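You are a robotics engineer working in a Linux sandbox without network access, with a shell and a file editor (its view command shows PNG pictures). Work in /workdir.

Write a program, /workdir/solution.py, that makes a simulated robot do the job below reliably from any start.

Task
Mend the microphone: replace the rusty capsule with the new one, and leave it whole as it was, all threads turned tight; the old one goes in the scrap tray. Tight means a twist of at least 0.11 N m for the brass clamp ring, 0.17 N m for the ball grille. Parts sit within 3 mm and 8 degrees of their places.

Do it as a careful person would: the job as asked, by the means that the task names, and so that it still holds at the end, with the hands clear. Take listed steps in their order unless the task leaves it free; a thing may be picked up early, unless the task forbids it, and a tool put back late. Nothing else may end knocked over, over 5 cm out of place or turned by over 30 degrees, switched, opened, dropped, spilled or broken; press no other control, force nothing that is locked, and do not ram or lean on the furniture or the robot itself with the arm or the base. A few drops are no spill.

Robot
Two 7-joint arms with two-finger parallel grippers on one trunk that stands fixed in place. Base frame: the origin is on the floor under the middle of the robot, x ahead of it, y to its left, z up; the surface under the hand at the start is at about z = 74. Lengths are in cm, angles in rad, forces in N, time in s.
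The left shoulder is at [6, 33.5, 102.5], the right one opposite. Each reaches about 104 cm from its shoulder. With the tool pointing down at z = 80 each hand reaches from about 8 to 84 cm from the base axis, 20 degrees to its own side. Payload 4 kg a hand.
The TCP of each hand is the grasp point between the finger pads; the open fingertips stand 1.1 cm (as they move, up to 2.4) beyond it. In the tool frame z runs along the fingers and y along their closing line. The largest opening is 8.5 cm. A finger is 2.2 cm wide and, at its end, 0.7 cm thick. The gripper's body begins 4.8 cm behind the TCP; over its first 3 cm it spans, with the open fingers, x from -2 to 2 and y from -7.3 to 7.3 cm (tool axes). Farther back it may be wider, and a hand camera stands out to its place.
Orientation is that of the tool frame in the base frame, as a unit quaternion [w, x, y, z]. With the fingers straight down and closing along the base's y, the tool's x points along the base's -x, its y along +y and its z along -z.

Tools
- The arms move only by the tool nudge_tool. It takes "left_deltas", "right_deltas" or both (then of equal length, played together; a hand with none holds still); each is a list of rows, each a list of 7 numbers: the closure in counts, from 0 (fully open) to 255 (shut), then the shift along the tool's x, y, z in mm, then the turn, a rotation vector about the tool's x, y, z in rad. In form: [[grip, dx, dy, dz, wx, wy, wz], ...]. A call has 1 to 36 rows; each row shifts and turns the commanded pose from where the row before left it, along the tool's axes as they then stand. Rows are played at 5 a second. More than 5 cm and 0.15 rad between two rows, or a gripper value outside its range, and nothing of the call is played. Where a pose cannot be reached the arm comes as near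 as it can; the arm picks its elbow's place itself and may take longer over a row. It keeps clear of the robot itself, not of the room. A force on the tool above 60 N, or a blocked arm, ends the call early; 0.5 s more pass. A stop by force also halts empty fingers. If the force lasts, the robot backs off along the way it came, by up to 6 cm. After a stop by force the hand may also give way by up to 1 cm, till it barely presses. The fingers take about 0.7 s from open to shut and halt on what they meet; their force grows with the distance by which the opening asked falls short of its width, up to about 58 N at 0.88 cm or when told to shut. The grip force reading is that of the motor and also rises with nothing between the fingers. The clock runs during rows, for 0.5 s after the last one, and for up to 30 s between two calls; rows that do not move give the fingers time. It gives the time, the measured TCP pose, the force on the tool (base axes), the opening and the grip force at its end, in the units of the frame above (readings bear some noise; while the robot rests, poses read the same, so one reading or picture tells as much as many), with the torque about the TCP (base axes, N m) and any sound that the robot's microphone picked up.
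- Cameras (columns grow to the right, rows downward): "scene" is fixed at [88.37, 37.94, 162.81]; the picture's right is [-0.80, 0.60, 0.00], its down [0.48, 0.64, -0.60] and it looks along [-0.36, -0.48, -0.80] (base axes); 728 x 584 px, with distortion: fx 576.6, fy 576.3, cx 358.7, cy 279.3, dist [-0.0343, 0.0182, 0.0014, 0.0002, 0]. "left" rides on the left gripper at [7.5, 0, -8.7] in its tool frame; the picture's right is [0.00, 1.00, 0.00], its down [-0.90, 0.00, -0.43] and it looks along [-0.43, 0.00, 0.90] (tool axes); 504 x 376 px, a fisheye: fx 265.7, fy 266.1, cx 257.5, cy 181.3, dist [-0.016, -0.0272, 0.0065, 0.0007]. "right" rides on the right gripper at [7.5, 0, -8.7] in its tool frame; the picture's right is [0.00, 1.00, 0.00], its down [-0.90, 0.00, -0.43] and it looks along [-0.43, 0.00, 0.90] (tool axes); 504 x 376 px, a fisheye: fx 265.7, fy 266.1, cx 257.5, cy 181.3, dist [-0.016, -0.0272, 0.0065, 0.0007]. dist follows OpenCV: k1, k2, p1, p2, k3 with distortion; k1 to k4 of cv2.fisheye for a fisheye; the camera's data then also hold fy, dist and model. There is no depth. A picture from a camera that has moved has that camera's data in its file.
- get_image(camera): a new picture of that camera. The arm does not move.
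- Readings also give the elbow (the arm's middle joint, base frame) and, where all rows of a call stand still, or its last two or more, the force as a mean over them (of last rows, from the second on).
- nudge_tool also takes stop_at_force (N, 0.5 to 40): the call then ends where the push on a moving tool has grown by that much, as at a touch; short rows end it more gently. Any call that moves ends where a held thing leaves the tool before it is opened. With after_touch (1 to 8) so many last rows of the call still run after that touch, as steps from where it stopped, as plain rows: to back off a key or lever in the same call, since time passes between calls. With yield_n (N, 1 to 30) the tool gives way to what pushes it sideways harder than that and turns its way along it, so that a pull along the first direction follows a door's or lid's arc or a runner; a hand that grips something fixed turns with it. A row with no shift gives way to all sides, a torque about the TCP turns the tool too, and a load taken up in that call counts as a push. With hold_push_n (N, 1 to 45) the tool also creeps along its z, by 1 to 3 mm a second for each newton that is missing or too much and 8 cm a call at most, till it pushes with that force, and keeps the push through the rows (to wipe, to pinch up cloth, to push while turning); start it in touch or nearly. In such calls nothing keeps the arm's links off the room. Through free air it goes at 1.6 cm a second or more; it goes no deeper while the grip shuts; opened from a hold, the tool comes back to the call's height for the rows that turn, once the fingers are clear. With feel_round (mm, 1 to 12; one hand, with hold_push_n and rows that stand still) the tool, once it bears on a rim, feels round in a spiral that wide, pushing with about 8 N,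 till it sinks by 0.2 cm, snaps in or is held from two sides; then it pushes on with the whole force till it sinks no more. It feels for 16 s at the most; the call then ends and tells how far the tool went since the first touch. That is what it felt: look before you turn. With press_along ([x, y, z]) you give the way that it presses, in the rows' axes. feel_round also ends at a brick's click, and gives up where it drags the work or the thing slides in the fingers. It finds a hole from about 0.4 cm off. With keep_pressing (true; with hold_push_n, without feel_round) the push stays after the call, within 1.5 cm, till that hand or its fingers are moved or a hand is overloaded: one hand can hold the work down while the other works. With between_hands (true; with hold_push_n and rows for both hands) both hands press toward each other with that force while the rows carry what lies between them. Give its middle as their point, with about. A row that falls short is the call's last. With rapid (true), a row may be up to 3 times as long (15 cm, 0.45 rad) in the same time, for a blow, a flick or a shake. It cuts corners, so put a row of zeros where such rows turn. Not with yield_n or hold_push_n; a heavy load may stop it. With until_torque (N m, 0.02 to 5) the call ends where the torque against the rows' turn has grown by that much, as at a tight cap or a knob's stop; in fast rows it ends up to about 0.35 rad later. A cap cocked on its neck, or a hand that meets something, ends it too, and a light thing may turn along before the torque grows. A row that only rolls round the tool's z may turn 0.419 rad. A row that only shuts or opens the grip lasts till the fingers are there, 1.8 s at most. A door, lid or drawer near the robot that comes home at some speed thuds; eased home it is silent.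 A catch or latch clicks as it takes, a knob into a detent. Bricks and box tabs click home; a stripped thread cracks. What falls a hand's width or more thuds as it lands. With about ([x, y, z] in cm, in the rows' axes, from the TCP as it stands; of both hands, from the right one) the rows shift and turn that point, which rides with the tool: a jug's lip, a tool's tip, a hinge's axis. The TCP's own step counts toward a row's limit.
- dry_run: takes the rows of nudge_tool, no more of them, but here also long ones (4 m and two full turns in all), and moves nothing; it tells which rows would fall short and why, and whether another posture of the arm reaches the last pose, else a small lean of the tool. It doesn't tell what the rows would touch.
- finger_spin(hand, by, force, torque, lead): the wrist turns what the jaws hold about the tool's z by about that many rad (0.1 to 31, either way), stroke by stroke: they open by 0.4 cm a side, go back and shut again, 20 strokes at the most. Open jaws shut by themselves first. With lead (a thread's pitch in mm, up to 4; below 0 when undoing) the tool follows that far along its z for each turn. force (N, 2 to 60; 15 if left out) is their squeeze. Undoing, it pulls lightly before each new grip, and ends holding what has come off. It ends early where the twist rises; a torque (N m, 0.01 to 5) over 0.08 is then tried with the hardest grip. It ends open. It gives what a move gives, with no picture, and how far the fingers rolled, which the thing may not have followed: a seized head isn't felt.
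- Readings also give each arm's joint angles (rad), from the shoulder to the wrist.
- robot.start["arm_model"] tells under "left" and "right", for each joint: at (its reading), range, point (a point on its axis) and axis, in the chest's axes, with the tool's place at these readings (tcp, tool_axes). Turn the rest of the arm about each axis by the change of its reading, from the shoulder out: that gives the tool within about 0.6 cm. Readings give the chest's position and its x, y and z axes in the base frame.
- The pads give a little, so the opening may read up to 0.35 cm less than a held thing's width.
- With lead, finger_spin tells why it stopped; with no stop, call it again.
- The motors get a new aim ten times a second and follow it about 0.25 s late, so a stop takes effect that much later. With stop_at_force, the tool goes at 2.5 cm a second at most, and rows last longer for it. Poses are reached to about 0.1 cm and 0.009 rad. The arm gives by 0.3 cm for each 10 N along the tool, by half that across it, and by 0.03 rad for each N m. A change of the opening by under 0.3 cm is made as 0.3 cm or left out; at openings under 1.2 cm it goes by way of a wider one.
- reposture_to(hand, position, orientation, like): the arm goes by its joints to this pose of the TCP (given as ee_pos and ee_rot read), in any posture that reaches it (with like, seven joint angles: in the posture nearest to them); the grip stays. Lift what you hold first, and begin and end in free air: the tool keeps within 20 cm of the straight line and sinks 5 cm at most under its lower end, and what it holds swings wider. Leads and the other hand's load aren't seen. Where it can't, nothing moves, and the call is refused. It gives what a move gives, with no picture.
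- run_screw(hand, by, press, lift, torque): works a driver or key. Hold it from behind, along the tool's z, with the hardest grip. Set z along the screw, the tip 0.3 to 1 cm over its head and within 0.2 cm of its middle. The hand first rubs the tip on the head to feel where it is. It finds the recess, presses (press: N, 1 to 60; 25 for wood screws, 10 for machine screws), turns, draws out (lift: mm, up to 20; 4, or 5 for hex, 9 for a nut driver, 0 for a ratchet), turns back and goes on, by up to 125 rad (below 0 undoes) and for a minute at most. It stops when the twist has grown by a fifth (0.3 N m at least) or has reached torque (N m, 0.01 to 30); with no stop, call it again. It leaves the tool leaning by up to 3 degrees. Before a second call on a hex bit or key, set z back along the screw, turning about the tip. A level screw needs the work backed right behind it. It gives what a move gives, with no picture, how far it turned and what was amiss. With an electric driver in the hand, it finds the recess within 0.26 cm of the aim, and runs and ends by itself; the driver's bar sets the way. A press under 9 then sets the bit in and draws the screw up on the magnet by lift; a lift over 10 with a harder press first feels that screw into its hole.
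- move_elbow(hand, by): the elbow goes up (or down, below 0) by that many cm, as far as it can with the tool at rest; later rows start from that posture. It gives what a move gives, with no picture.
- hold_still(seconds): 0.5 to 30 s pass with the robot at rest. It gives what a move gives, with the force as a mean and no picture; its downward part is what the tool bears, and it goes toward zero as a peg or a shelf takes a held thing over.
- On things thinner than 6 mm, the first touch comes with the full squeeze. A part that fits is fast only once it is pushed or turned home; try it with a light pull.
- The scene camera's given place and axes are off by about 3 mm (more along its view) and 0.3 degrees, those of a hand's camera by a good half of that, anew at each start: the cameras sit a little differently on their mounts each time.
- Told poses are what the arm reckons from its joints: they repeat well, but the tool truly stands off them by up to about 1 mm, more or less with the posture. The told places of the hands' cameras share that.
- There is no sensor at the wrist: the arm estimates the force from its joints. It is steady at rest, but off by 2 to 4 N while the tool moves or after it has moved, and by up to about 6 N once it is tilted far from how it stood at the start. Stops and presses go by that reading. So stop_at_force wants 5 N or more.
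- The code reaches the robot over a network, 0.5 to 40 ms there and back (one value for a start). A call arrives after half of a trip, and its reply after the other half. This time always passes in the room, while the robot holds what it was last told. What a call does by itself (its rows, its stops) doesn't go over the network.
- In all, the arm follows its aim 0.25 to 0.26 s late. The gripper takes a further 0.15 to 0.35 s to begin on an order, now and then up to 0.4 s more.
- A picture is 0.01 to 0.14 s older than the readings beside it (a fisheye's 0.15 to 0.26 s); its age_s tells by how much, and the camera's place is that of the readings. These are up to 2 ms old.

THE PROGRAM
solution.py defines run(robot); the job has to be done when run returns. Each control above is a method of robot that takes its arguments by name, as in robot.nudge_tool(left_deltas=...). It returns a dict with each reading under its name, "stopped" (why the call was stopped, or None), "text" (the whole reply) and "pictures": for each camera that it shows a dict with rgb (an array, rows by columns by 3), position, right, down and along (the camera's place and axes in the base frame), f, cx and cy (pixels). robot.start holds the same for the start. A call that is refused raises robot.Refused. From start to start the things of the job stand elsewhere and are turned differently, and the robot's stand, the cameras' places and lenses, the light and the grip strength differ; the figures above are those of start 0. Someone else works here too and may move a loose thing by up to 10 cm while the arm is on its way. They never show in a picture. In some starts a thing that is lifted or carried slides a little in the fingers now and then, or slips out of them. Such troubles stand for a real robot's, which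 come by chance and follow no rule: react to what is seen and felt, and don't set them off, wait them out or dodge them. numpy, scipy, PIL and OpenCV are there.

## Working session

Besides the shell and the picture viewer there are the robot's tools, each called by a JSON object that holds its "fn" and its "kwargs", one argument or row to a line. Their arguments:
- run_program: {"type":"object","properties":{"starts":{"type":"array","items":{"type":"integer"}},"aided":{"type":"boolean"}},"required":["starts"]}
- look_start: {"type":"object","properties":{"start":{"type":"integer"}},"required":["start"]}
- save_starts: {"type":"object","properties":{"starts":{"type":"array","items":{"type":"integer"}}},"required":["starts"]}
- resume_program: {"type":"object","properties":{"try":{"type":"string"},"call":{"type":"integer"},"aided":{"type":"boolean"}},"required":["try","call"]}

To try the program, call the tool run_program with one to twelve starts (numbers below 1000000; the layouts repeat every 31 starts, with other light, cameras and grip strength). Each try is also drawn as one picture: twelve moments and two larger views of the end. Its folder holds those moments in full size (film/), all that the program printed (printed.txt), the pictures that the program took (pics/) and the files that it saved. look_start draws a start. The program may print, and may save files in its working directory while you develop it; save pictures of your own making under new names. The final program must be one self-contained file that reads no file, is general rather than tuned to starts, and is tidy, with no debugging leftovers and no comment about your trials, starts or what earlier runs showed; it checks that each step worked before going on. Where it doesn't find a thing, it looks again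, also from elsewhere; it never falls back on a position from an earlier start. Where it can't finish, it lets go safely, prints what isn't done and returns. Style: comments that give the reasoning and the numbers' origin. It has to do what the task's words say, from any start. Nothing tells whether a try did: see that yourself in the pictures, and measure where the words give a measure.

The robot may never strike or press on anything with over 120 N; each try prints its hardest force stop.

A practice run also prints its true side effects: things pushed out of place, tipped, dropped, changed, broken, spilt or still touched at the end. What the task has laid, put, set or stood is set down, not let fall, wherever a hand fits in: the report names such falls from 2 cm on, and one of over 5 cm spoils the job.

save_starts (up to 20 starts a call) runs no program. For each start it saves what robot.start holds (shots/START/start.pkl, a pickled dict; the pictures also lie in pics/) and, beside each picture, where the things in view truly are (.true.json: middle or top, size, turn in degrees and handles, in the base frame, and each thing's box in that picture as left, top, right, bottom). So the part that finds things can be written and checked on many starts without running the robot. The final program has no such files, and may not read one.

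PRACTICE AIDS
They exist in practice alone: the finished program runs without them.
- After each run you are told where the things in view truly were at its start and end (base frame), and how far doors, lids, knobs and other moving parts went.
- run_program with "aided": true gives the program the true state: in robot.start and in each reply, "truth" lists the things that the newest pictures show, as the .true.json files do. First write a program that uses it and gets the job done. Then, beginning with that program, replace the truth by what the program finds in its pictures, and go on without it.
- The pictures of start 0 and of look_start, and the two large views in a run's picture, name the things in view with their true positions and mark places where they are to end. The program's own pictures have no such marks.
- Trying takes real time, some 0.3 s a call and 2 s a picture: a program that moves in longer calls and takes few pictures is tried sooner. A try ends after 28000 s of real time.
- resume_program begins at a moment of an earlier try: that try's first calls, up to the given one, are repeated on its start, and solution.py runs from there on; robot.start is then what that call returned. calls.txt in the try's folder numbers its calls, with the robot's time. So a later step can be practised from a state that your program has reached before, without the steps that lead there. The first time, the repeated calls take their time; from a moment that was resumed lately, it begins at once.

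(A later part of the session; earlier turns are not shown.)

View /workdir/v/m.png

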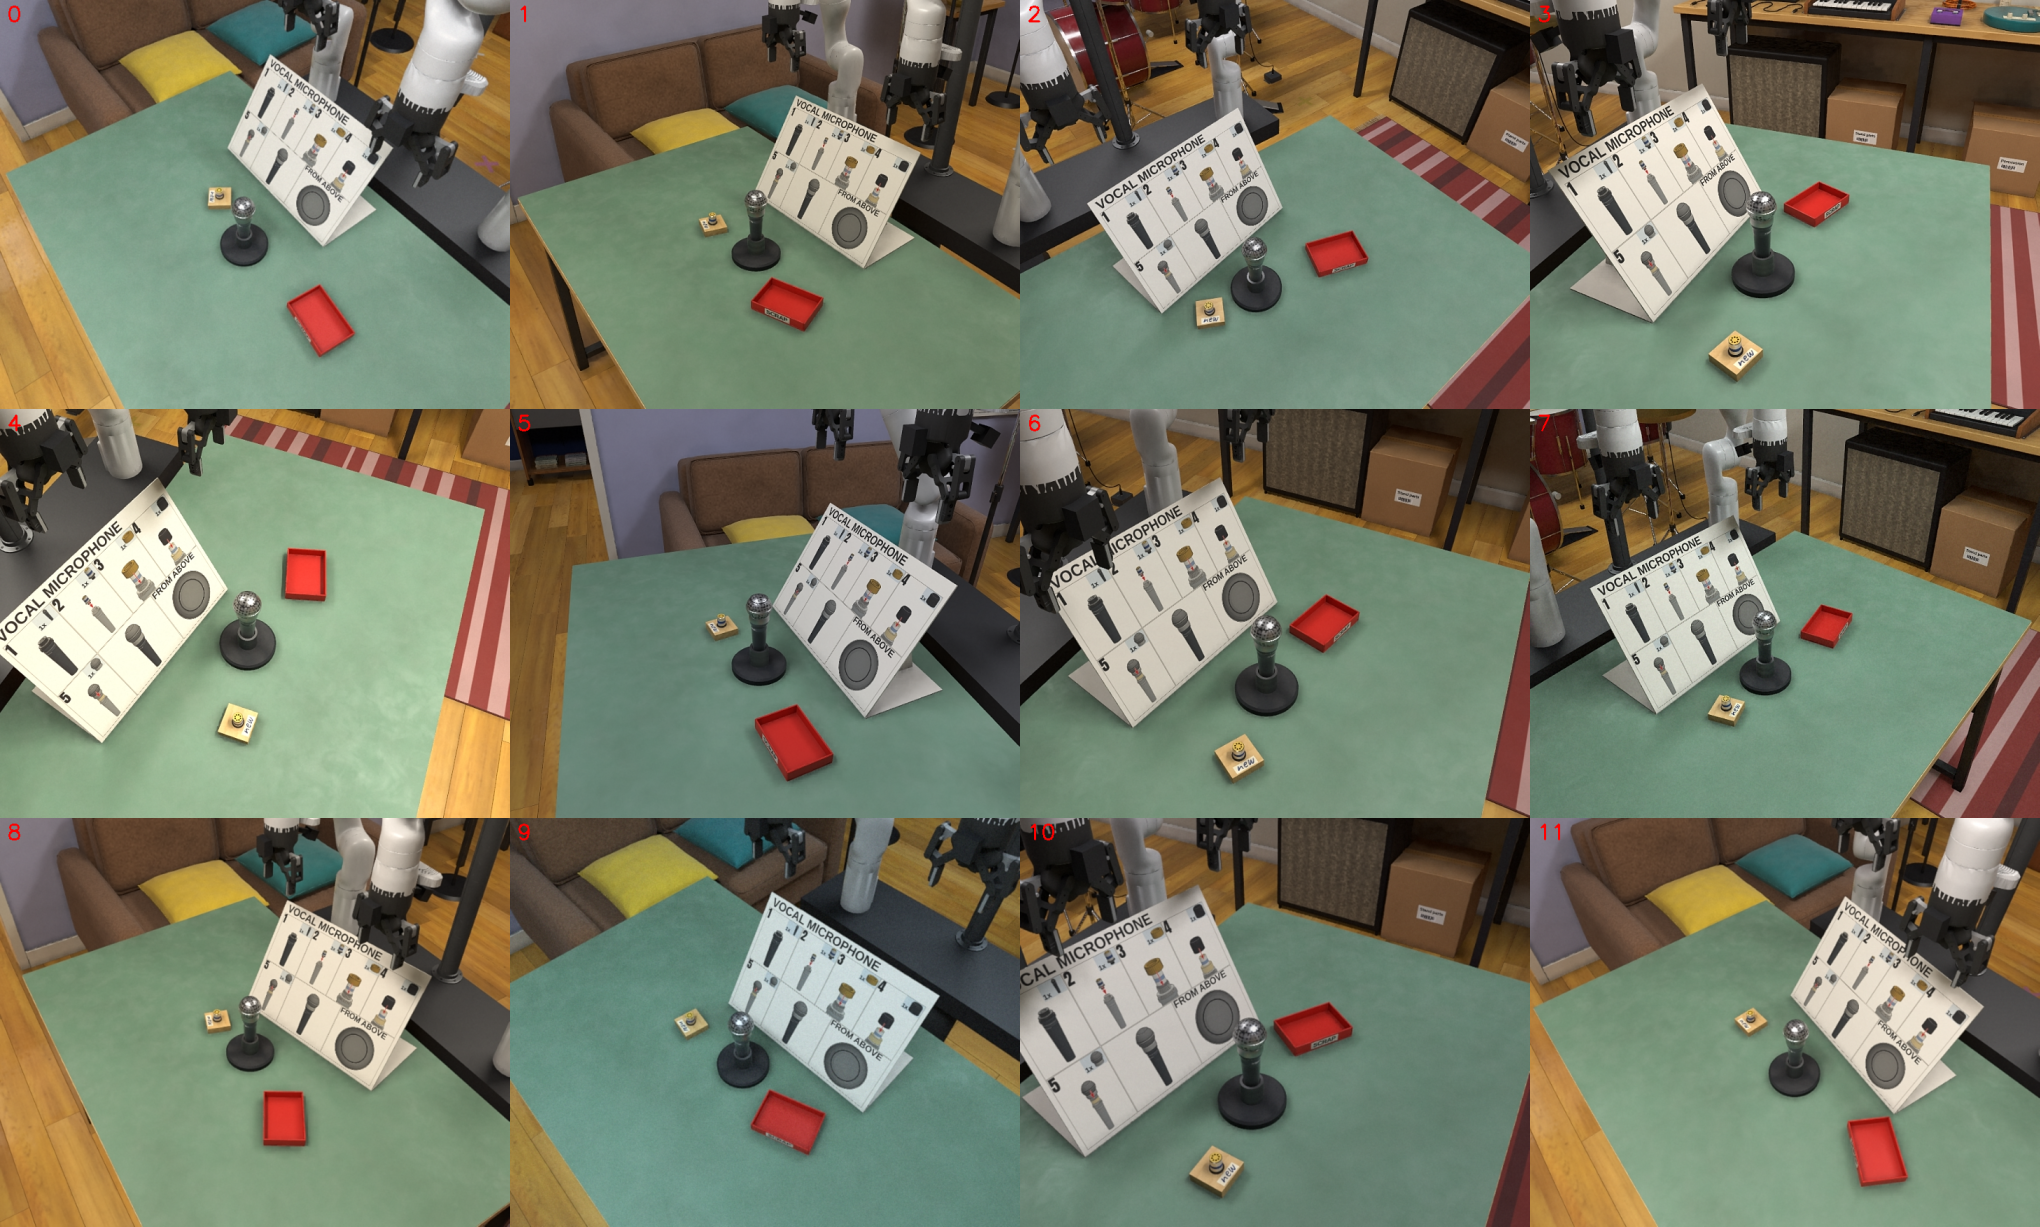

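View /workdir/v/a.png

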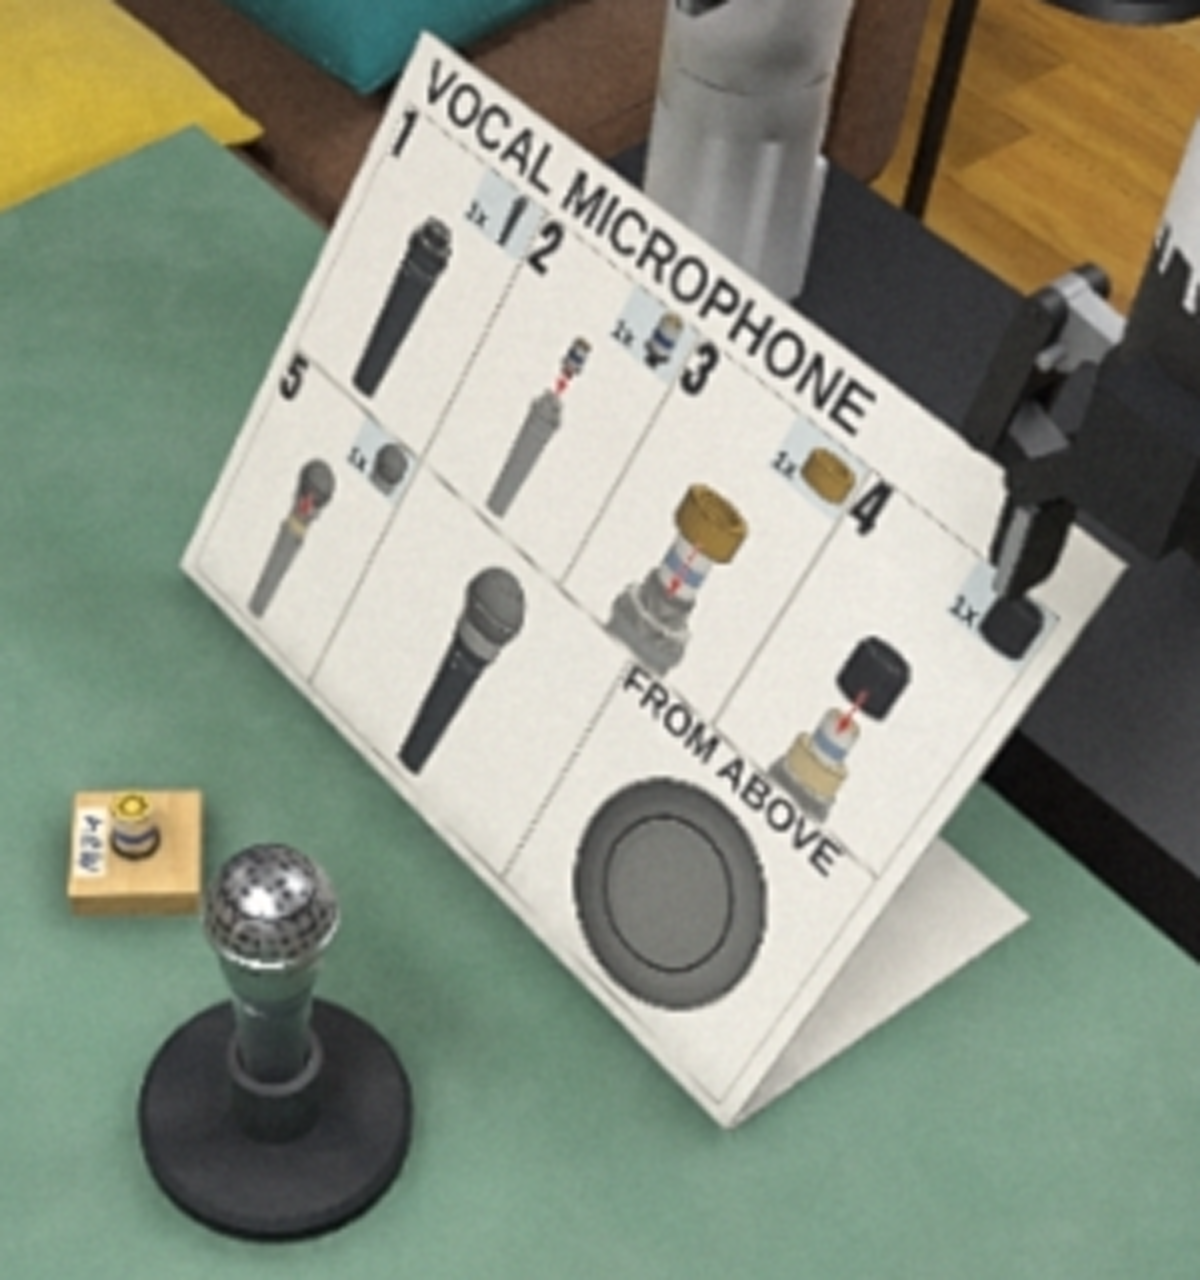

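```bash
cd /workdir && mkdir -p dev && cat > dev/lib.py <<'EOF'
import numpy as np, cv2
from scipy.spatial.transform import Rotation as Rot

DOWN = np.array([[-1., 0, 0], [0, 1, 0], [0, 0, -1]])
def down(yaw=0.0):
    return Rot.from_rotvec([0, 0, yaw]).as_matrix() @ DOWN
def qmat(q):
    return Rot.from_quat([q[1], q[2], q[3], q[0]]).as_matrix()
def counts(w):
    return float(np.clip(255 * (1 - w / 8.5), 0, 255))

class Hand:
    def __init__(s, robot, side):
        s.robot, s.side = robot, side
        s.grip = 0.0
        s.take(robot.start)
    def take(s, r):
        s.r = r
        s.p = np.array(r[s.side + '_ee_pos'], float)
        s.R = qmat(r[s.side + '_ee_rot'])
        s.f = np.array(r[s.side + '_contact_force'], float)
        s.t = np.array(r[s.side + '_torque'], float)
        s.w = r[s.side + '_opening']
        return r
    def show(s, tag=''):
        r = s.r
        e = Rot.from_matrix(s.R @ DOWN.T).as_rotvec()
        print(f"{tag:14s} t={r['clock']:.1f} {s.side[0]} p={np.round(s.p,2)} rv={np.round(e,3)} f={s.f} tq={s.t} w={s.w} ff={r[s.side+'_finger_force']} j7={r[s.side+'_joint angles'][6]} stop={r['stopped']}", ('SOUND ' + str(r.get('sound'))) if r.get('sound') else '')
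    def rows(s, rows, **kw):
        return s.take(s.robot.nudge_tool(**{s.side + '_deltas': [list(map(float, x)) for x in rows]}, **kw))
    def plan(s, p, R=None, step=3.0, turn=0.13, n=None):
        R = s.R if R is None else R
        p = np.array(p, float)
        rv = Rot.from_matrix(s.R.T @ R).as_rotvec()
        n = n or max(1, int(np.ceil(max(np.linalg.norm(p - s.p) / step, np.linalg.norm(rv) / turn))))
        out = []
        for i in range(n):
            Ri = s.R @ Rot.from_rotvec(rv * i / n).as_matrix()
            out.append([s.grip, *(Ri.T @ (p - s.p) * 10 / n), *(rv / n)])
        return out
    def go(s, p, R=None, step=3.0, turn=0.13, **kw):
        rows = s.plan(p, R, step, turn)
        for i in range(0, len(rows), 34):
            r = s.rows(rows[i:i + 34] + [[s.grip, 0, 0, 0, 0, 0, 0]] * 1, **kw)
            if r['stopped']: break
        return r
    def jaws(s, c, n=1):
        s.grip = c
        return s.rows([[c, 0, 0, 0, 0, 0, 0]] * n)
    def pic(s, name=None, cam=None):
        cam = cam or s.side
        r = s.robot.get_image(camera=cam)
        p = r['pictures'][cam]
        if name:
            import pickle
            pickle.dump({'pic': p, 'p': s.p, 'R': s.R, 'w': s.w, 'truth': r.get('truth')}, open(name + '.pkl', 'wb'))
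        return p
def truth(r, name):
    for t in r['truth']:
        if t['name'] == name and 'centre' in t: return t
EOF
cat > dev/e1.py <<'EOF'
def run(robot):
    print(robot.start['truth'])
    R = Hand(robot, 'right'); L = Hand(robot, 'left')
    m = np.array(truth(robot.start, 'ball grille')['centre'])
    c = np.array(truth(robot.start, 'new capsule')['centre'])
    L.go([45, 35, 115], down()); L.show('L away')
    r = R.go([m[0], m[1], 112], down()); R.show('above')
    print(r['text']); print(r.keys(), r['pictures'].keys())
    R.go([m[0], m[1], 96], down()); R.show('near'); R.pic('mic0')
    R.go([c[0], c[1], 96], down()); R.show('c'); 
    R.go([c[0], c[1], 81], down()); R.show('c'); R.pic('cap0')
    for k in (40, 80, 120, 160, 200, 230, 255, 0):
        R.jaws(k); R.show(f'jaws {k}')
    R.go([c[0], c[1], 105], down()); 
    R.go([54, -20, 100], down(-1.5)); R.show('c'); 
    R.go([50, -12, 98], down(-3.0)); R.show('c'); R.pic('leaf0')
    R.go([m[0], m[1], 100], down(-1.5));
    R.go([m[0], m[1], 96], down(0));
    R.go([m[0], m[1], 90], down()); R.show('at'); R.pic('mic1')
    R.jaws(counts(4.6)); R.show('grip')
    r = robot.finger_spin(hand='right', by=-3.0, force=30, lead=-1.0); R.take(r); R.show('spin'); print(r['text'])
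    R.pic('mic2'); R.pic('s2', 'scene')
EOF
cat > mk.sh <<'EOF'
#!/bin/bash
cat dev/lib.py "$@" > solution.py
EOF
chmod +x mk.sh; ./mk.sh dev/e1.py
```

```text
(no output)
```

{"fn": "run_program", "kwargs": {
  "starts": [0],
  "aided": true
}}

```text
start 0: the program ran to its end; ended at 69 s after 27 calls; force stops 0; side effects: none; picture: runs/003_start0/film.png
truly, at the start (base frame, cm): new capsule middle [55.9, -19.2, 76.7], turned 54.0 degrees; ball grille middle [59.0, -4.0, 89.7], turned 90.0 degrees; scrap tray top [57.3, 21.6, 74.4], turned 82.0 degrees; microphone leaflet middle [33.9, -12.4, 87.3], turned 89.0 degrees; microphone handle middle [59.0, -4.0, 82.0], turned 90.0 degrees; scrap tray middle [57.3, 21.6, 75.2], turned 82.0 degrees
truly, at the end (base frame, cm): new capsule middle [55.9, -19.2, 76.7], turned 54.0 degrees; ball grille middle [59.0, -4.0, 89.7], turned -99.0 degrees; scrap tray top [57.3, 21.6, 74.4], turned 82.0 degrees; microphone handle middle [59.0, -4.0, 82.0], turned -99.0 degrees; service stand middle [59.0, -4.0, 76.8], turned 90.0 degrees; capsule block middle [55.9, -19.2, 74.9], turned 54.0 degrees; microphone leaflet middle [33.9, -12.4, 87.3], turned 89.0 degrees; scrap tray middle [57.3, 21.6, 75.2], turned 82.0 degrees
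=13.0 r p=[ 55.93 -19.24  80.96] rv=[0.    0.    0.002] f=[ 0.2  2.  -0.4] tq=[-0.28  0.05  0.06] w=5.83 ff=0.1 j7=2.719 stop=None 
jaws 120       t=14.1 r p=[ 55.93 -19.24  80.96] rv=[0. 0. 0.] f=[ 0.2  2.1 -0.5] tq=[-0.3   0.05  0.07] w=4.51 ff=0.1 j7=2.719 stop=None 
jaws 160       t=15.2 r p=[ 55.97 -19.21  80.98] rv=[0. 0. 0.] f=[0.1 2.  0.6] tq=[-0.32  0.01  0.05] w=3.24 ff=0.1 j7=2.719 stop=None 
jaws 200       t=16.3 r p=[ 55.97 -19.21  80.98] rv=[0. 0. 0.] f=[-0.1  2.   0.6] tq=[-0.31 -0.02  0.06] w=1.84 ff=0.0 j7=2.719 stop=None 
jaws 230       t=17.4 r p=[ 55.97 -19.21  80.98] rv=[0. 0. 0.] f=[0.1 2.1 0.6] tq=[-0.33  0.01  0.05] w=0.84 ff=0.1 j7=2.719 stop=None 
jaws 255       t=18.3 r p=[ 55.97 -19.21  80.98] rv=[0. 0. 0.] f=[0.  2.  0.5] tq=[-0.32  0.    0.06] w=0.0 ff=46.9 j7=2.719 stop=None 
jaws 0         t=20.0 r p=[ 55.97 -19.21  80.98] rv=[0. 0. 0.] f=[0.1 2.1 0.6] tq=[-0.33  0.02  0.05] w=8.52 ff=0.0 j7=2.719 stop=None 
c              t=25.6 r p=[ 54.01 -19.94 100.04] rv=[-0.004  0.002 -1.504] f=[0.1 1.8 1.3] tq=[-0.16 -0.06  0.06] w=8.52 ff=0.0 j7=1.403 stop=None 
c              t=28.7 r p=[ 49.97 -12.03  97.96] rv=[ 0.003  0.003 -2.999] f=[ 2.1  0.6 -0.3] tq=[0.02 0.34 0.01] w=8.52 ff=0.0 j7=-0.131 stop=None 
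at             t=36.0 r p=[59.04 -4.04 90.05] rv=[ 0.    -0.002 -0.002] f=[0.6 1.2 1. ] tq=[-0.11  0.    0.03] w=8.52 ff=0.1 j7=2.515 stop=None 
grip           t=38.0 r p=[59.04 -4.03 90.05] rv=[ 0.    -0.002 -0.002] f=[0.4 0.6 0.7] tq=[ 0.   -0.01  0.02] w=5.08 ff=23.0 j7=2.515 stop=None 
spin           t=69.1 r p=[58.96 -4.   90.15] rv=[ 0.008  0.    -0.146] f=[-0.6 -0.6  0.2] tq=[ 0.13 -0.39  0.04] w=7.48 ff=0.1 j7=2.339 stop=None 
clock: 69.1
left_ee_pos: [44.97, 35.06, 115.04]
left_ee_rot: [0.0, 0.0, 1.0, 0.0]
left_contact_force: [-1.0, -0.7, 0.5]
left_mean force: [-1.05, -0.69, 0.52]
left_torque: [0.08, -0.14, 0.08]
left_opening: 8.52
left_finger_force: 0.1
left_joint angles: [-0.52, 0.234, -0.623, 1.304, 0.136, 1.648, 3.063]
left_elbow: [13.81, 38.21, 143.48]
right_ee_pos: [58.96, -4.0, 90.15]
right_ee_rot: [0.0, 0.073, 0.997, 0.004]
right_contact_force: [-0.6, -0.6, 0.2]
right_mean force: [-0.66, -0.44, 0.21]
right_torque: [0.13, -0.39, 0.04]
right_opening: 7.48
right_finger_force: 0.1
right_joint angles: [0.342, 0.841, -0.34, 1.086, 0.258, 1.25, 2.339]
right_elbow: [35.59, -23.1, 130.69]
chest position: [-0.01, 0.0, 102.49]
chest axes: [[1.0, 0.0, 0.0], [0.0, 1.0, 0.0], [0.0, 0.0, 1.0]]
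fingers rolled: -3.002
strokes: 3
```

```bash
cd /workdir && ls runs/003_start0 runs/003_start0/pics; head -c 5000 runs/003_start0/printed.txt | cut -c1-900 | grep -v "^left\|^right"; cat runs/003_start0/calls.txt | head -40 | cut -c1-150
```

```text
runs/003_start0:
calls.txt
cap0.pkl
film
film.png
leaf0.pkl
mic0.pkl
mic1.pkl
mic2.pkl
pics
printed.txt
s2.pkl
solution.py

runs/003_start0/pics:
000_left.json
000_left.png
000_right.json
000_right.png
000_scene.json
000_scene.png
005_right.json
005_right.png
008_right.json
008_right.png
023_right.json
023_right.png
028_right.json
028_right.png
033_right.json
033_right.png
034_scene.json
034_scene.png
[{'name': 'new capsule', 'centre': [55.9, -19.2, 76.7], 'size': [2.4, 2.4, 3.6], 'yaw': 54.0, 'tilt': 0, 'foot_top_z': [74.9, 78.5]}, {'name': 'ball grille', 'centre': [59.0, -4.0, 89.7], 'size': [5.1, 5.1, 5.7], 'yaw': 90.0, 'tilt': 0, 'foot_top_z': [86.8, 92.6]}, {'name': 'scrap tray', 'top': [57.3, 21.6, 74.4], 'size': [12.0, 8.0], 'yaw': 82.0}, {'name': 'microphone leaflet', 'centre': [33.9, -12.4, 87.3], 'size': [42.0, 19.3, 26.5], 'yaw': 89.0, 'tilt': 0, 'foot_top_z': [74.0, 100.5]}, {'name': 'microphone handle', 'centre': [59.0, -4.0, 82.0], 'size': [3.8, 3.8, 12.8], 'yaw': 90.0, 'tilt': 0, 'foot_top_z': [75.6, 88.4]}, {'name': 'scrap tray', 'centre': [57.3, 21.6, 75.2], 'size': [13.0, 9.0, 2.5], 'yaw': 82.0, 'tilt': 0, 'foot_top_z': [74.0, 76.5]}]
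L away         t=2.2 l p=[ 44.97  35.1  115.05] rv=[-0.002  0.     0.   ] f=[ 0.  -1.   0.3] tq=[ 0.07 -0.13  0.1 ] w=8.52 ff=0.1 j7=3.063 stop=None 
above          t=5.0 r p=[ 58.89  -3.99 111.97] rv=[-0.002  0.002  0.002] f=[ 1.2 -1.1 -1.1] tq=[0.19 0.17 0.05] w=8.52 ff=0.1 j7=2.608 stop=None 
clock: 5.0
chest position: [-0.01, 0.0, 102.49]
chest axes: [[1.0, 0.0, 0.0], [0.0, 1.0, 0.0], [0.0, 0.0, 1.0]]
dict_keys(['stopped', 'text', 'clock', 'left_ee_pos', 'left_ee_rot', 'left_contact_force', 'left_torque', 'left_opening', 'left_finger_force', 'left_joint angles', 'left_elbow', 'right_ee_pos', 'right_ee_rot', 'right_contact_force', 'right_torque', 'right_opening', 'right_finger_force', 'right_joint angles', 'right_elbow', "right joints allow a turn about the tool's z of", 'chest position', 'chest axes', 'truth', 'pictures']) dict_keys([])
near           t=6.9 r p=[59.03 -4.01 96.03] rv=[0. 0. 0.] f=[-0.7  2.9 -1.1] tq=[-0.27 -0.11  0.14] w=8.52 ff=0.1 j7=2.557 stop=None 
c              t=8.8 r p=[ 55.9  -19.16  96.02] rv=[0. 0. 0.] f=[ 0.3  1.  -1.3] tq=[-0.15  0.24 -0.05] w=8.52 ff=0.1 j7=2.759 stop=None 
c              t=10.8 r p=[ 55.93 -19.24  80.96] rv=[0.    0.    0.002] f=[ 0.3  2.1 -0.5] tq=[-0.3   0.07  0.07] w=8.52 ff=0.0 j7=2.719 stop=None 
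jaws 40        t=11.9 r p=[ 55.93 -19.24  80.96] rv=[0.    0.    0.002] f=[ 0.2  2.  -0.5] tq=[-0.29  0.06  0.07] w=7.25 ff=0.1 j7=2.719 stop=None 
jaws 80        t=13.0 r p=[ 55.93 -19.24  80.96] rv=[0.    0.    0.002] f=[ 0.2  2.  -0.4] tq=[-0.28  0.05  0.06] w=5.83 ff=0.1 j7=2.719 stop=None 
jaws 120       t=14.1 r p=[ 55.93 -19.24  80.96] rv=[0. 0. 0.] f=[ 0.2  2.1 -0.5] tq=[-0.3   0.05  0.07] w=4.51 ff=0.1 j7=2.719 stop=None 
jaws 160       t=15.2 r p=[ 55.97 -19.21  80.98] rv=[0. 0. 0.] f=[0.1 2.  0.6] tq=[-0.32  0.01  0.05] w=3.24 ff=0.1 j7=2.719 stop=None 
jaws 200       t=16.3 r p=[ 55.97 -19.21  80.98] rv=[0. 0. 0.] f=[-0.1  2.   0.6] tq=[-0.31 -0.02  0.06] w=1.84 ff=0.0 j7=2.719 stop=None 
jaws 230       t=17.4 r p=[ 55.97 -19.21  80.98] rv=[0. 0. 0.] f=[0.1 2.1 0.6] tq=[-0.33  0.01  0.05] w=0.84 ff=0.1 j7=2.719 stop=None 
jaws 255       t=18.3 r p=[ 55.97 -19.21  80.98] rv=[0. 0. 0.] f=[0.  2.  0.5] tq=[-0.32  0.    0.06] w=0.0 ff=46.9 j7=2.719 stop=None 
jaws 0         t=20.0 r p=[ 55.97 -19.21  80.98] rv=[0. 0. 0.] f=[0.1 2.1 0.6] tq=[-0.33  0.02  0.05] w=8.52 ff=0.0 j7=2.719 stop=None 
c              t=25.6 r p=[ 54.01 -19.94 100.04] rv=[-0.004  0.002 -1.504] f=[0.1 1.8 1.3] tq=[-0.16 -0.06  0.06] w=8.52 ff=0.0 j7=1.403 stop=None 
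c              t=28.7 r p=[ 49.97 -12.03  97.96] rv=[ 0.003  0.003 -2.999] f=[ 2.1  0.6 -0.3] tq=[0.02 0.34 0.01] w=8.52 ff=0.0 j7=-0.131 stop=None 
at             t=36.0 r p=[59.04 -4.04 90.05] rv=[ 0.    -0.002 -0.002] f=[0.6 1.2 1. ] tq=[-0.11  0.    0.03] w=8.52 ff=0.1 j7=2.515 stop=None 
grip           t=38.0 r p=[59.04 -4.03 90.05] rv=[ 0.    -0.002 -0.002] f=[0.4 0.6 0.7] tq=[ 0.   -0.01  0.02] w=5.08 ff=23.0 j7=2.515 stop=None 
spin           t=69.1 r p=[58.96 -4.   90.15] rv=[ 0.008  0.    -0.146] f=[-0.6 -0.6  0.2] tq=[ 0.13 -0.39  0.04] w=7.48 ff=0.1 j7=2.339 stop=None 
clock: 69.1
1 2.2 s nudge_tool
2 5.0 s nudge_tool
3 6.9 s nudge_tool
4 6.9 s get_image
5 8.8 s nudge_tool
6 10.8 s nudge_tool
7 10.8 s get_image
8 11.9 s nudge_tool
9 13.0 s nudge_tool
10 14.1 s nudge_tool
11 15.2 s nudge_tool
12 16.3 s nudge_tool
13 17.4 s nudge_tool
14 18.3 s nudge_tool
15 20.0 s nudge_tool
16 22.5 s nudge_tool
17 25.6 s nudge_tool
18 28.7 s nudge_tool
19 28.7 s get_image
20 31.8 s nudge_tool
21 34.9 s nudge_tool
22 36.0 s nudge_tool
23 36.0 s get_image
24 38.0 s nudge_tool
25 69.1 s finger_spin
26 69.1 s get_image
27 69.1 s get_image
```

```bash
cd /workdir && cat > dev/mont.py <<'EOF'
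import sys,pickle,cv2,numpy as np,glob,os
def load(f):
    if f.endswith('.pkl'):
        return pickle.load(open(f,'rb'))['pic']['rgb'][:,:,::-1].copy()
    return cv2.imread(f)
def mont(fs,out='v/a.png',cols=2,scale=2,crop=None):
    ims=[]
    for f in fs:
        im=load(f)
        if crop: im=im[crop[1]:crop[3],crop[0]:crop[2]]
        im=cv2.resize(im,None,fx=scale,fy=scale,interpolation=cv2.INTER_CUBIC if scale>1 else cv2.INTER_AREA)
        cv2.putText(im,os.path.basename(f)[:-4],(5,15),0,.5,(0,255,255),1)
        ims.append(im)
    H=max(i.shape[0] for i in ims);W=max(i.shape[1] for i in ims)
    ims=[cv2.copyMakeBorder(i,0,H-i.shape[0],0,W-i.shape[1],0) for i in ims]
    while len(ims)%cols: ims.append(np.zeros_like(ims[0]))
    cv2.imwrite(out,np.vstack([np.hstack(ims[i:i+cols]) for i in range(0,len(ims),cols)]))
if __name__=='__main__':
    import argparse
    a=argparse.ArgumentParser();a.add_argument('fs',nargs='+');a.add_argument('-c',type=int,default=2);a.add_argument('-s',type=float,default=2);a.add_argument('-r');a.add_argument('-o',default='v/a.png')
    a=a.parse_args()
    mont(a.fs,a.o,a.c,a.s,list(map(int,a.r.split(','))) if a.r else None)
EOF
find runs/003_start0 -name "*.pkl"; D=$(dirname $(find runs/003_start0 -name "mic0.pkl")); python3 dev/mont.py $D/mic0.pkl $D/cap0.pkl $D/leaf0.pkl $D/mic1.pkl -s 1.6
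```

```text
runs/003_start0/cap0.pkl
runs/003_start0/mic1.pkl
runs/003_start0/s2.pkl
runs/003_start0/mic0.pkl
runs/003_start0/leaf0.pkl
runs/003_start0/mic2.pkl
```

View /workdir/v/a.png

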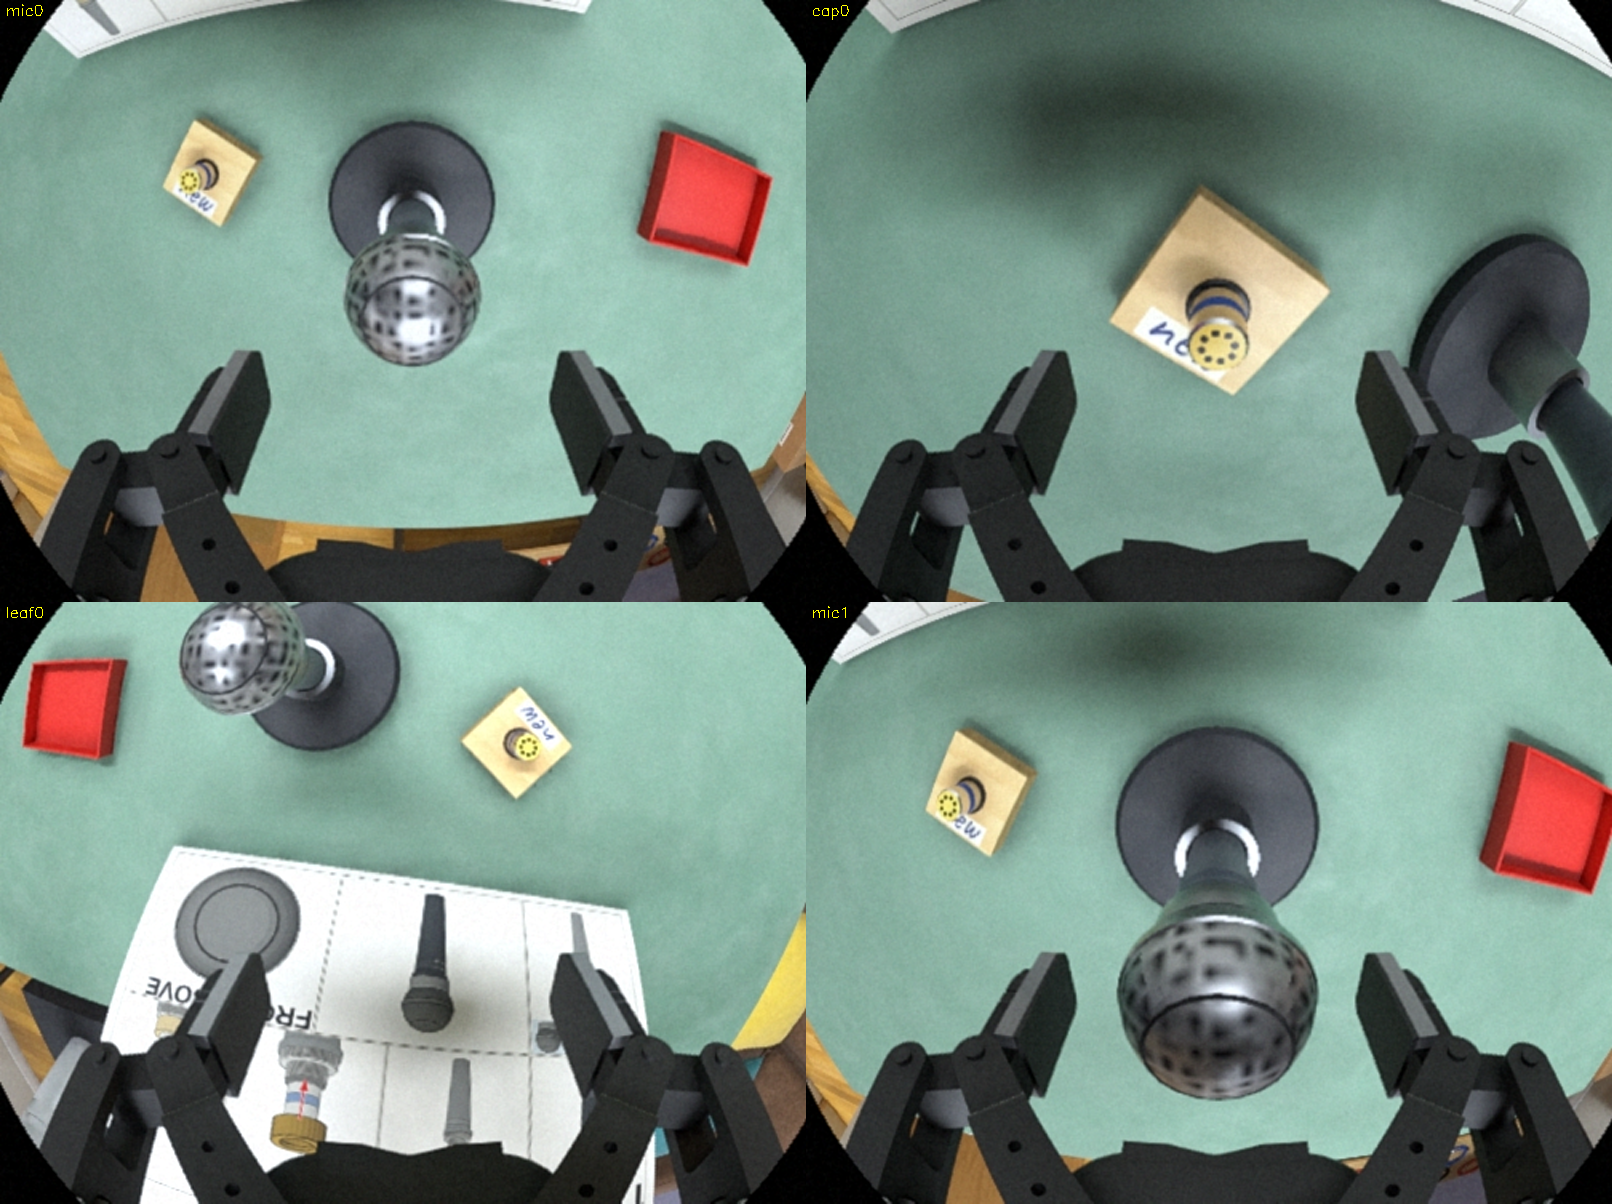

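```bash
cd /workdir && cat > dev/e2.py <<'EOF'
SIDE = np.array([[0,-1,0],[0,0,-1],[1,0,0]],float)
def extra(r):
    return [l for l in r['text'].split('\n') if not l.startswith(('left_','right_','chest','clock'))]
def tr(r):
    print('   truth', [(t['name'],t['centre'],t['size'],t['yaw'],t['tilt']) for t in r['truth'] if 'centre' in t and 'leaflet' not in t['name'] and 'tray' not in t['name']])
def run(robot):
    R = Hand(robot, 'right'); L = Hand(robot, 'left')
    m = np.array(truth(robot.start, 'ball grille')['centre'])
    L.go([m[0], m[1]+22, 110], down(-1.57)); L.show('L away')
    L.go([m[0], m[1]+14, 95], SIDE); L.show('L side'); print(L.r['left_joint angles'], L.r['left_elbow'])
    L.go([m[0], m[1]+8, 83.3], SIDE); L.show('L side'); L.pic('l0')
    L.go([m[0], m[1], 83.3], SIDE); L.show('L side'); L.pic('l1'); print(L.r['left_joint angles'], L.r['left_elbow'])
    L.jaws(counts(3.6)); L.show('L grip')
    L.jaws(255); L.show('L grip')
    r = R.go([m[0], m[1], 112], down()); R.show('above')
    R.go([m[0], m[1], 90], down(-0.5)); R.show('at'); 
    R.jaws(counts(4.4)); R.show('grip'); R.pic('s1', 'scene')
    r = robot.finger_spin(hand='right', by=-25.0, force=30, lead=-1.0); R.take(r); R.show('spin'); print(extra(r)); 
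    L.take(r); L.show()
    R.pic('mic2'); L.pic('l2'); tr(robot.get_image(camera='scene'))
EOF
./mk.sh dev/e2.py
```

```text
(no output)
```

{"fn": "run_program", "kwargs": {
  "starts": [0],
  "aided": true
}}

```text
start 0: the program ran to its end; ended at 85 s after 16 calls; force stops 0; side effects: mr handle is still touched; picture: runs/004_start0/film.png
truly, at the start (base frame, cm): new capsule middle [55.9, -19.2, 76.7], turned 54.0 degrees; ball grille middle [59.0, -4.0, 89.7], turned 90.0 degrees; scrap tray top [57.3, 21.6, 74.4], turned 82.0 degrees; microphone leaflet middle [33.9, -12.4, 87.3], turned 89.0 degrees; microphone handle middle [59.0, -4.0, 82.0], turned 90.0 degrees; scrap tray middle [57.3, 21.6, 75.2], turned 82.0 degrees
truly, at the end (base frame, cm): new capsule middle [55.9, -19.2, 76.7], turned 54.0 degrees; ball grille middle [59.0, -4.0, 89.9], turned -38.0 degrees; microphone handle middle [59.0, -4.0, 82.0], turned 90.0 degrees; service stand middle [59.0, -4.0, 76.8], turned 90.0 degrees; capsule block middle [55.9, -19.2, 74.9], turned 54.0 degrees; microphone leaflet middle [33.9, -12.4, 87.3], turned 89.0 degrees; scrap tray middle [57.3, 21.6, 75.2], turned 82.0 degrees
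L away         t=2.7 l p=[ 52.73  17.7  111.04] rv=[ 0.     0.002 -0.968] f=[-1.3  0.3  0.2] tq=[ 0.   -0.24  0.04] w=8.52 ff=0.1 j7=3.067 stop=None 
L side         t=7.6 l p=[59.01  9.95 95.01] rv=[-1.212  1.207  1.212] f=[ 1.8 -1.1  1.5] tq=[ 0.38  0.33 -0.2 ] w=8.52 ff=0.1 j7=2.042 stop=None 
[-0.712, 1.513, -1.206, 1.487, -0.407, 0.874, 2.042] [37.2, 61.1, 105.5]
L side         t=9.3 l p=[59.05  3.96 83.32] rv=[-1.206  1.211  1.206] f=[ 0.7 -1.3  2.2] tq=[ 0.39  0.45 -0.09] w=8.52 ff=0.0 j7=2.185 stop=None 
L side         t=10.6 l p=[58.99 -3.98 83.36] rv=[-1.206  1.211  1.206] f=[ 0.7 -0.7  1.7] tq=[ 0.38  0.34 -0.04] w=8.52 ff=0.0 j7=2.204 stop=None 
[-0.443, 1.778, -1.218, 1.372, -0.37, 0.681, 2.204] [42.9, 51.61, 94.41]
L grip         t=12.1 l p=[58.99 -3.95 83.36] rv=[-1.209  1.209  1.209] f=[ 0.6 -0.7  1.7] tq=[ 0.38  0.34 -0.03] w=3.64 ff=0.1 j7=2.204 stop=None 
L grip         t=13.4 l p=[59.   -3.94 83.36] rv=[-1.209  1.209  1.206] f=[ 0.9 -0.3  1.6] tq=[ 0.36  0.38 -0.07] w=3.17 ff=57.8 j7=2.204 stop=None 
above          t=16.2 r p=[ 58.96  -3.92 112.03] rv=[0.    0.    0.002] f=[-0.8 -0.6 -1.5] tq=[-0.01 -0.2  -0.03] w=8.52 ff=0.1 j7=2.608 stop=None 
at             t=18.5 r p=[58.96 -4.12 89.98] rv=[ 0.    -0.004 -0.503] f=[0.2 1.2 0.6] tq=[-0.3   0.03  0.06] w=8.52 ff=0.1 j7=2.082 stop=None 
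grip           t=19.8 r p=[59.   -4.07 90.07] rv=[ 0.002 -0.004 -0.503] f=[1.5 0.8 1.1] tq=[-0.01  0.06  0.04] w=5.12 ff=35.9 j7=2.082 stop=None 
spin           t=85.2 r p=[58.9  -4.01 90.39] rv=[ 0.008 -0.008  0.376] f=[ 0.   0.3 -0.5] tq=[-0.07  0.14  0.02] w=7.48 ff=0.1 j7=2.744 stop=None 
['fingers rolled: -10.315', 'strokes: 5']
               t=85.2 l p=[58.99 -3.97 83.36] rv=[-1.211  1.209  1.209] f=[ 0.5 -0.8  1.4] tq=[0.38 0.32 0.  ] w=3.17 ff=57.9 j7=2.206 stop=None 
   truth [('new capsule', [55.9, -19.2, 76.7], [2.4, 2.4, 3.6], 54.0, 0), ('ball grille', [59.0, -4.0, 89.9], [5.1, 5.1, 5.7], -38.0, 0), ('microphone handle', [59.0, -4.0, 82.0], [3.8, 3.8, 12.8], 90.0, 0), ('service stand', [59.0, -4.0, 76.8], [12.0, 12.0, 5.6], 90.0, 0), ('capsule block', [55.9, -19.2, 74.9], [6.0, 6.0, 1.8], 54.0, 0)]
```

```bash
cd /workdir && D=runs/004_start0; python3 dev/mont.py $D/l0.pkl $D/l1.pkl $D/l2.pkl $D/s1.pkl -s 1.3; cat $D/calls.txt | tail -5
```

```text
12 19.9 s get_image
13 85.2 s finger_spin
14 85.2 s get_image
15 85.3 s get_image
16 85.3 s get_image
```

View /workdir/v/a.png

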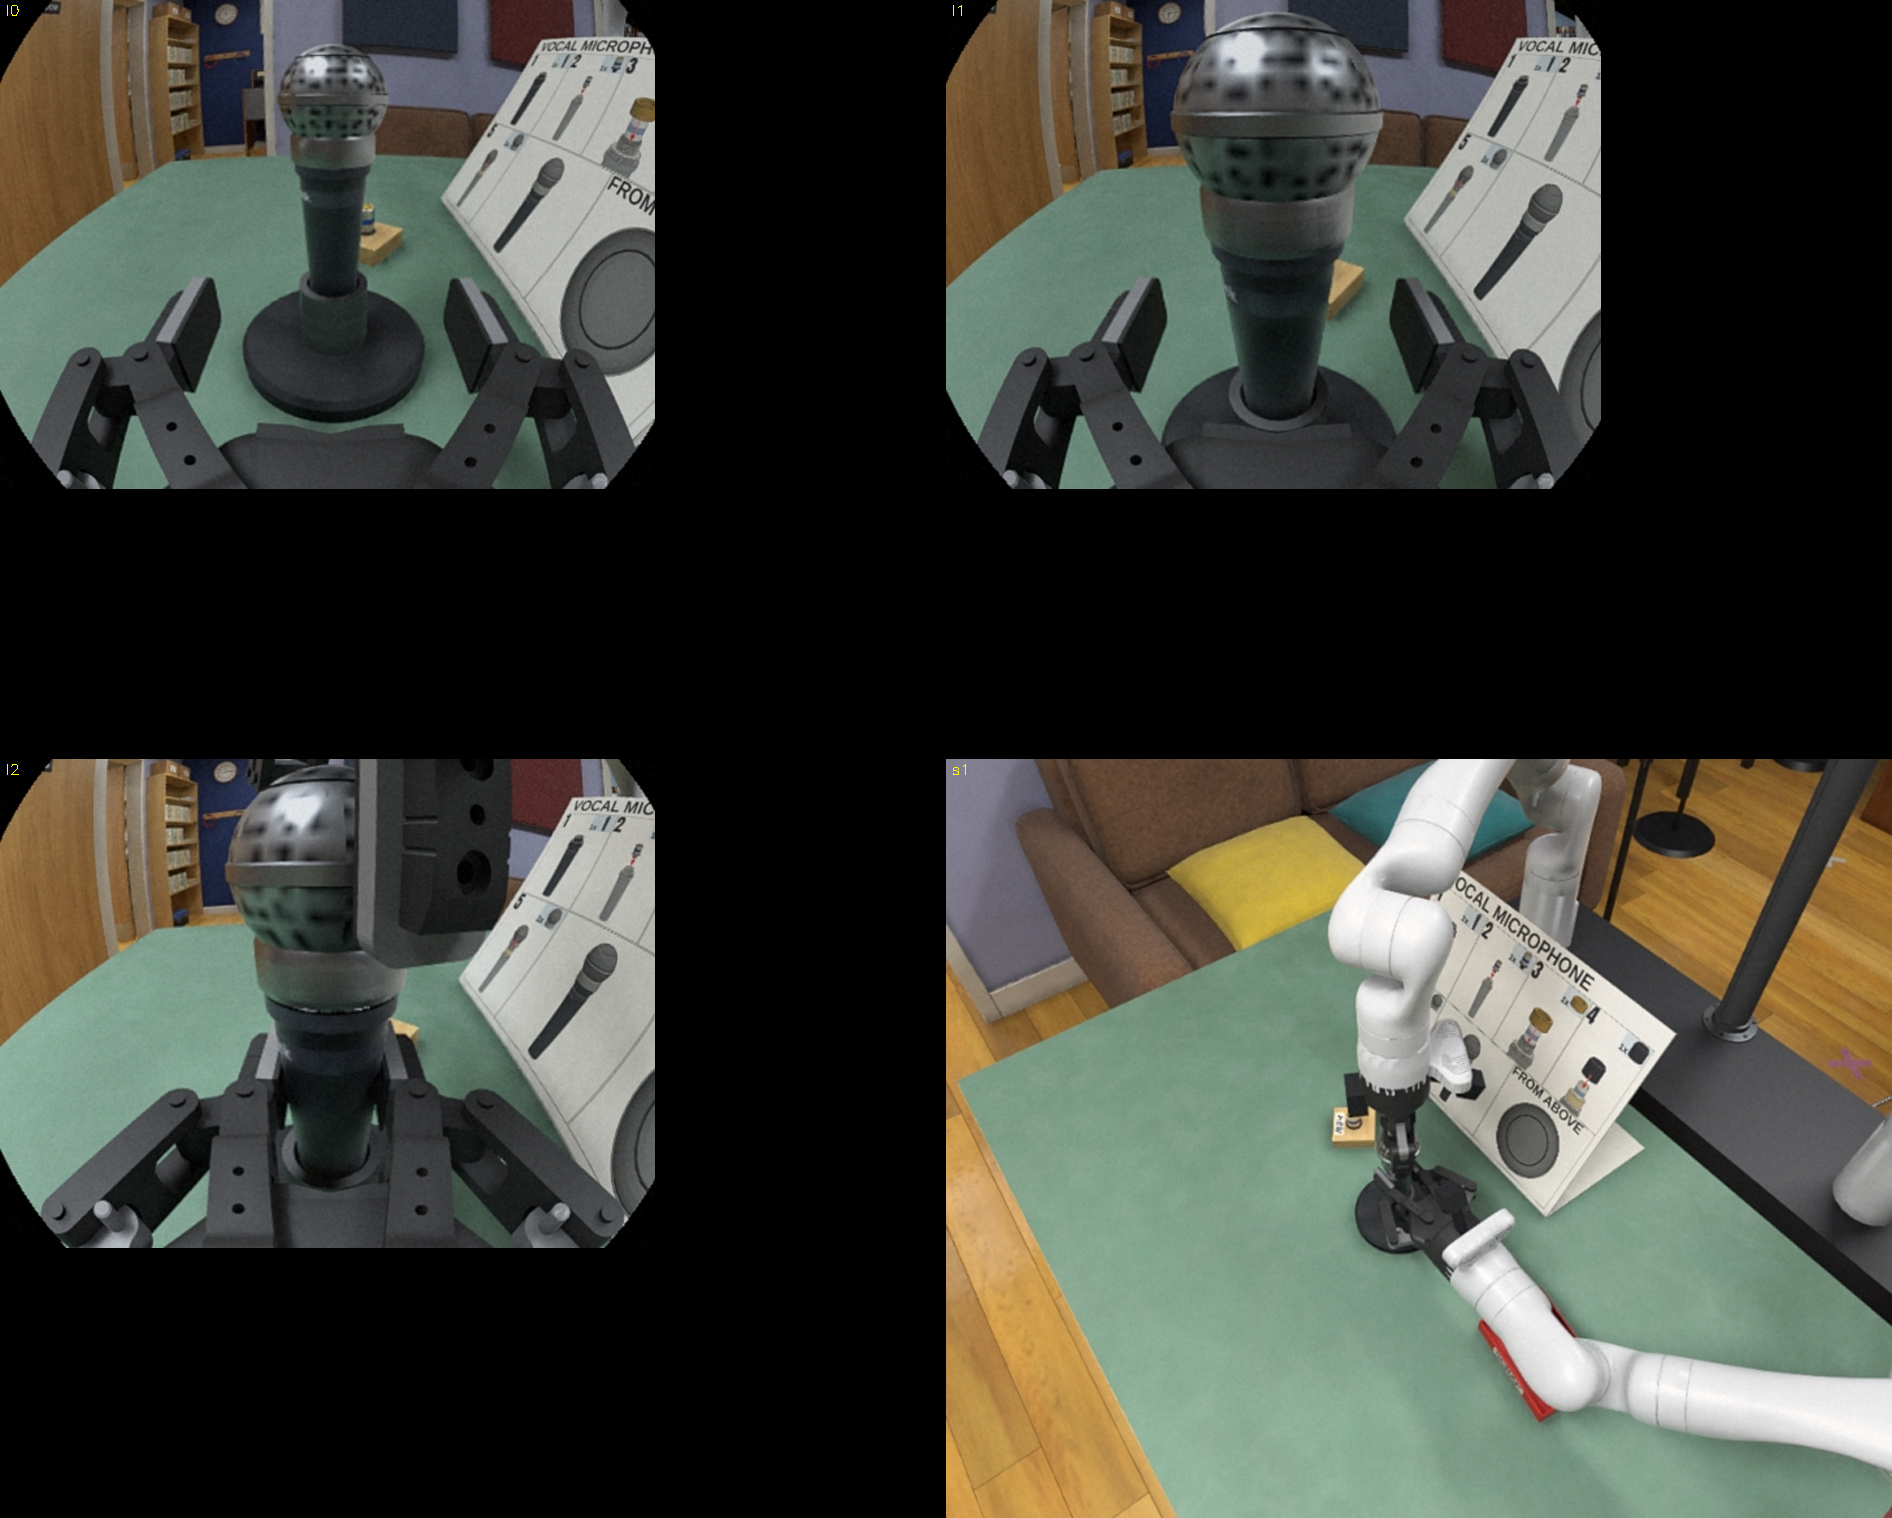

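```bash
cd /workdir && cat >> dev/lib.py <<'EOF'
SIDE = np.array([[0,-1,0],[0,0,-1],[1,0,0]],float)
def extra(r):
    return [l for l in r['text'].split('\n') if not l.startswith(('left_','right_','chest','clock'))]
def tr(r, skip=('leaflet','tray','block')):
    for t in r['truth']:
        if 'centre' in t and not any(k in t['name'] for k in skip): print('      ', t['name'],t['centre'],t['size'],t['yaw'],t['tilt'],t['foot_top_z'])
EOF
cat > dev/e3.py <<'EOF'
def run(robot):
    R = Hand(robot, 'right'); L = Hand(robot, 'left'); L.grip = 255
    m = np.array([59, -4, 0.])
    for i in range(3):
        r = robot.finger_spin(hand='right', by=-12.0, force=20, lead=-1.0); R.take(r); R.show('spin'); print(extra(r)); 
        L.pic('l%d' % i); tr(robot.get_image(camera='left'))
        if R.w < 5.5: break
    else: return
    R.grip = counts(4.6)
    R.go(R.p + [0, 0, 1], step=0.3, stop_at_force=10); R.show('lift')
    R.go(R.p + [0, 0, 7], step=1); R.show('lift')
    L.pic('la'); R.pic('ra'); tr(robot.get_image(camera='left'))
    R.go([70, -14, 97], down()); R.show('over')
    R.go([70, -14, 80], down()); R.show('over'); L.pic('lb')
    R.go([70, -14, 76], down(), step=0.2, stop_at_force=5); R.show('down'); print(extra(R.r))
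    R.jaws(0); R.go([70, -14, 85]); R.pic('rb'); R.go([70, -14, 97]);R.go([59, -4, 97]); R.pic('rc'); tr(robot.get_image(camera='right'))
EOF
./mk.sh dev/e3.py
```

```text
(no output)
```

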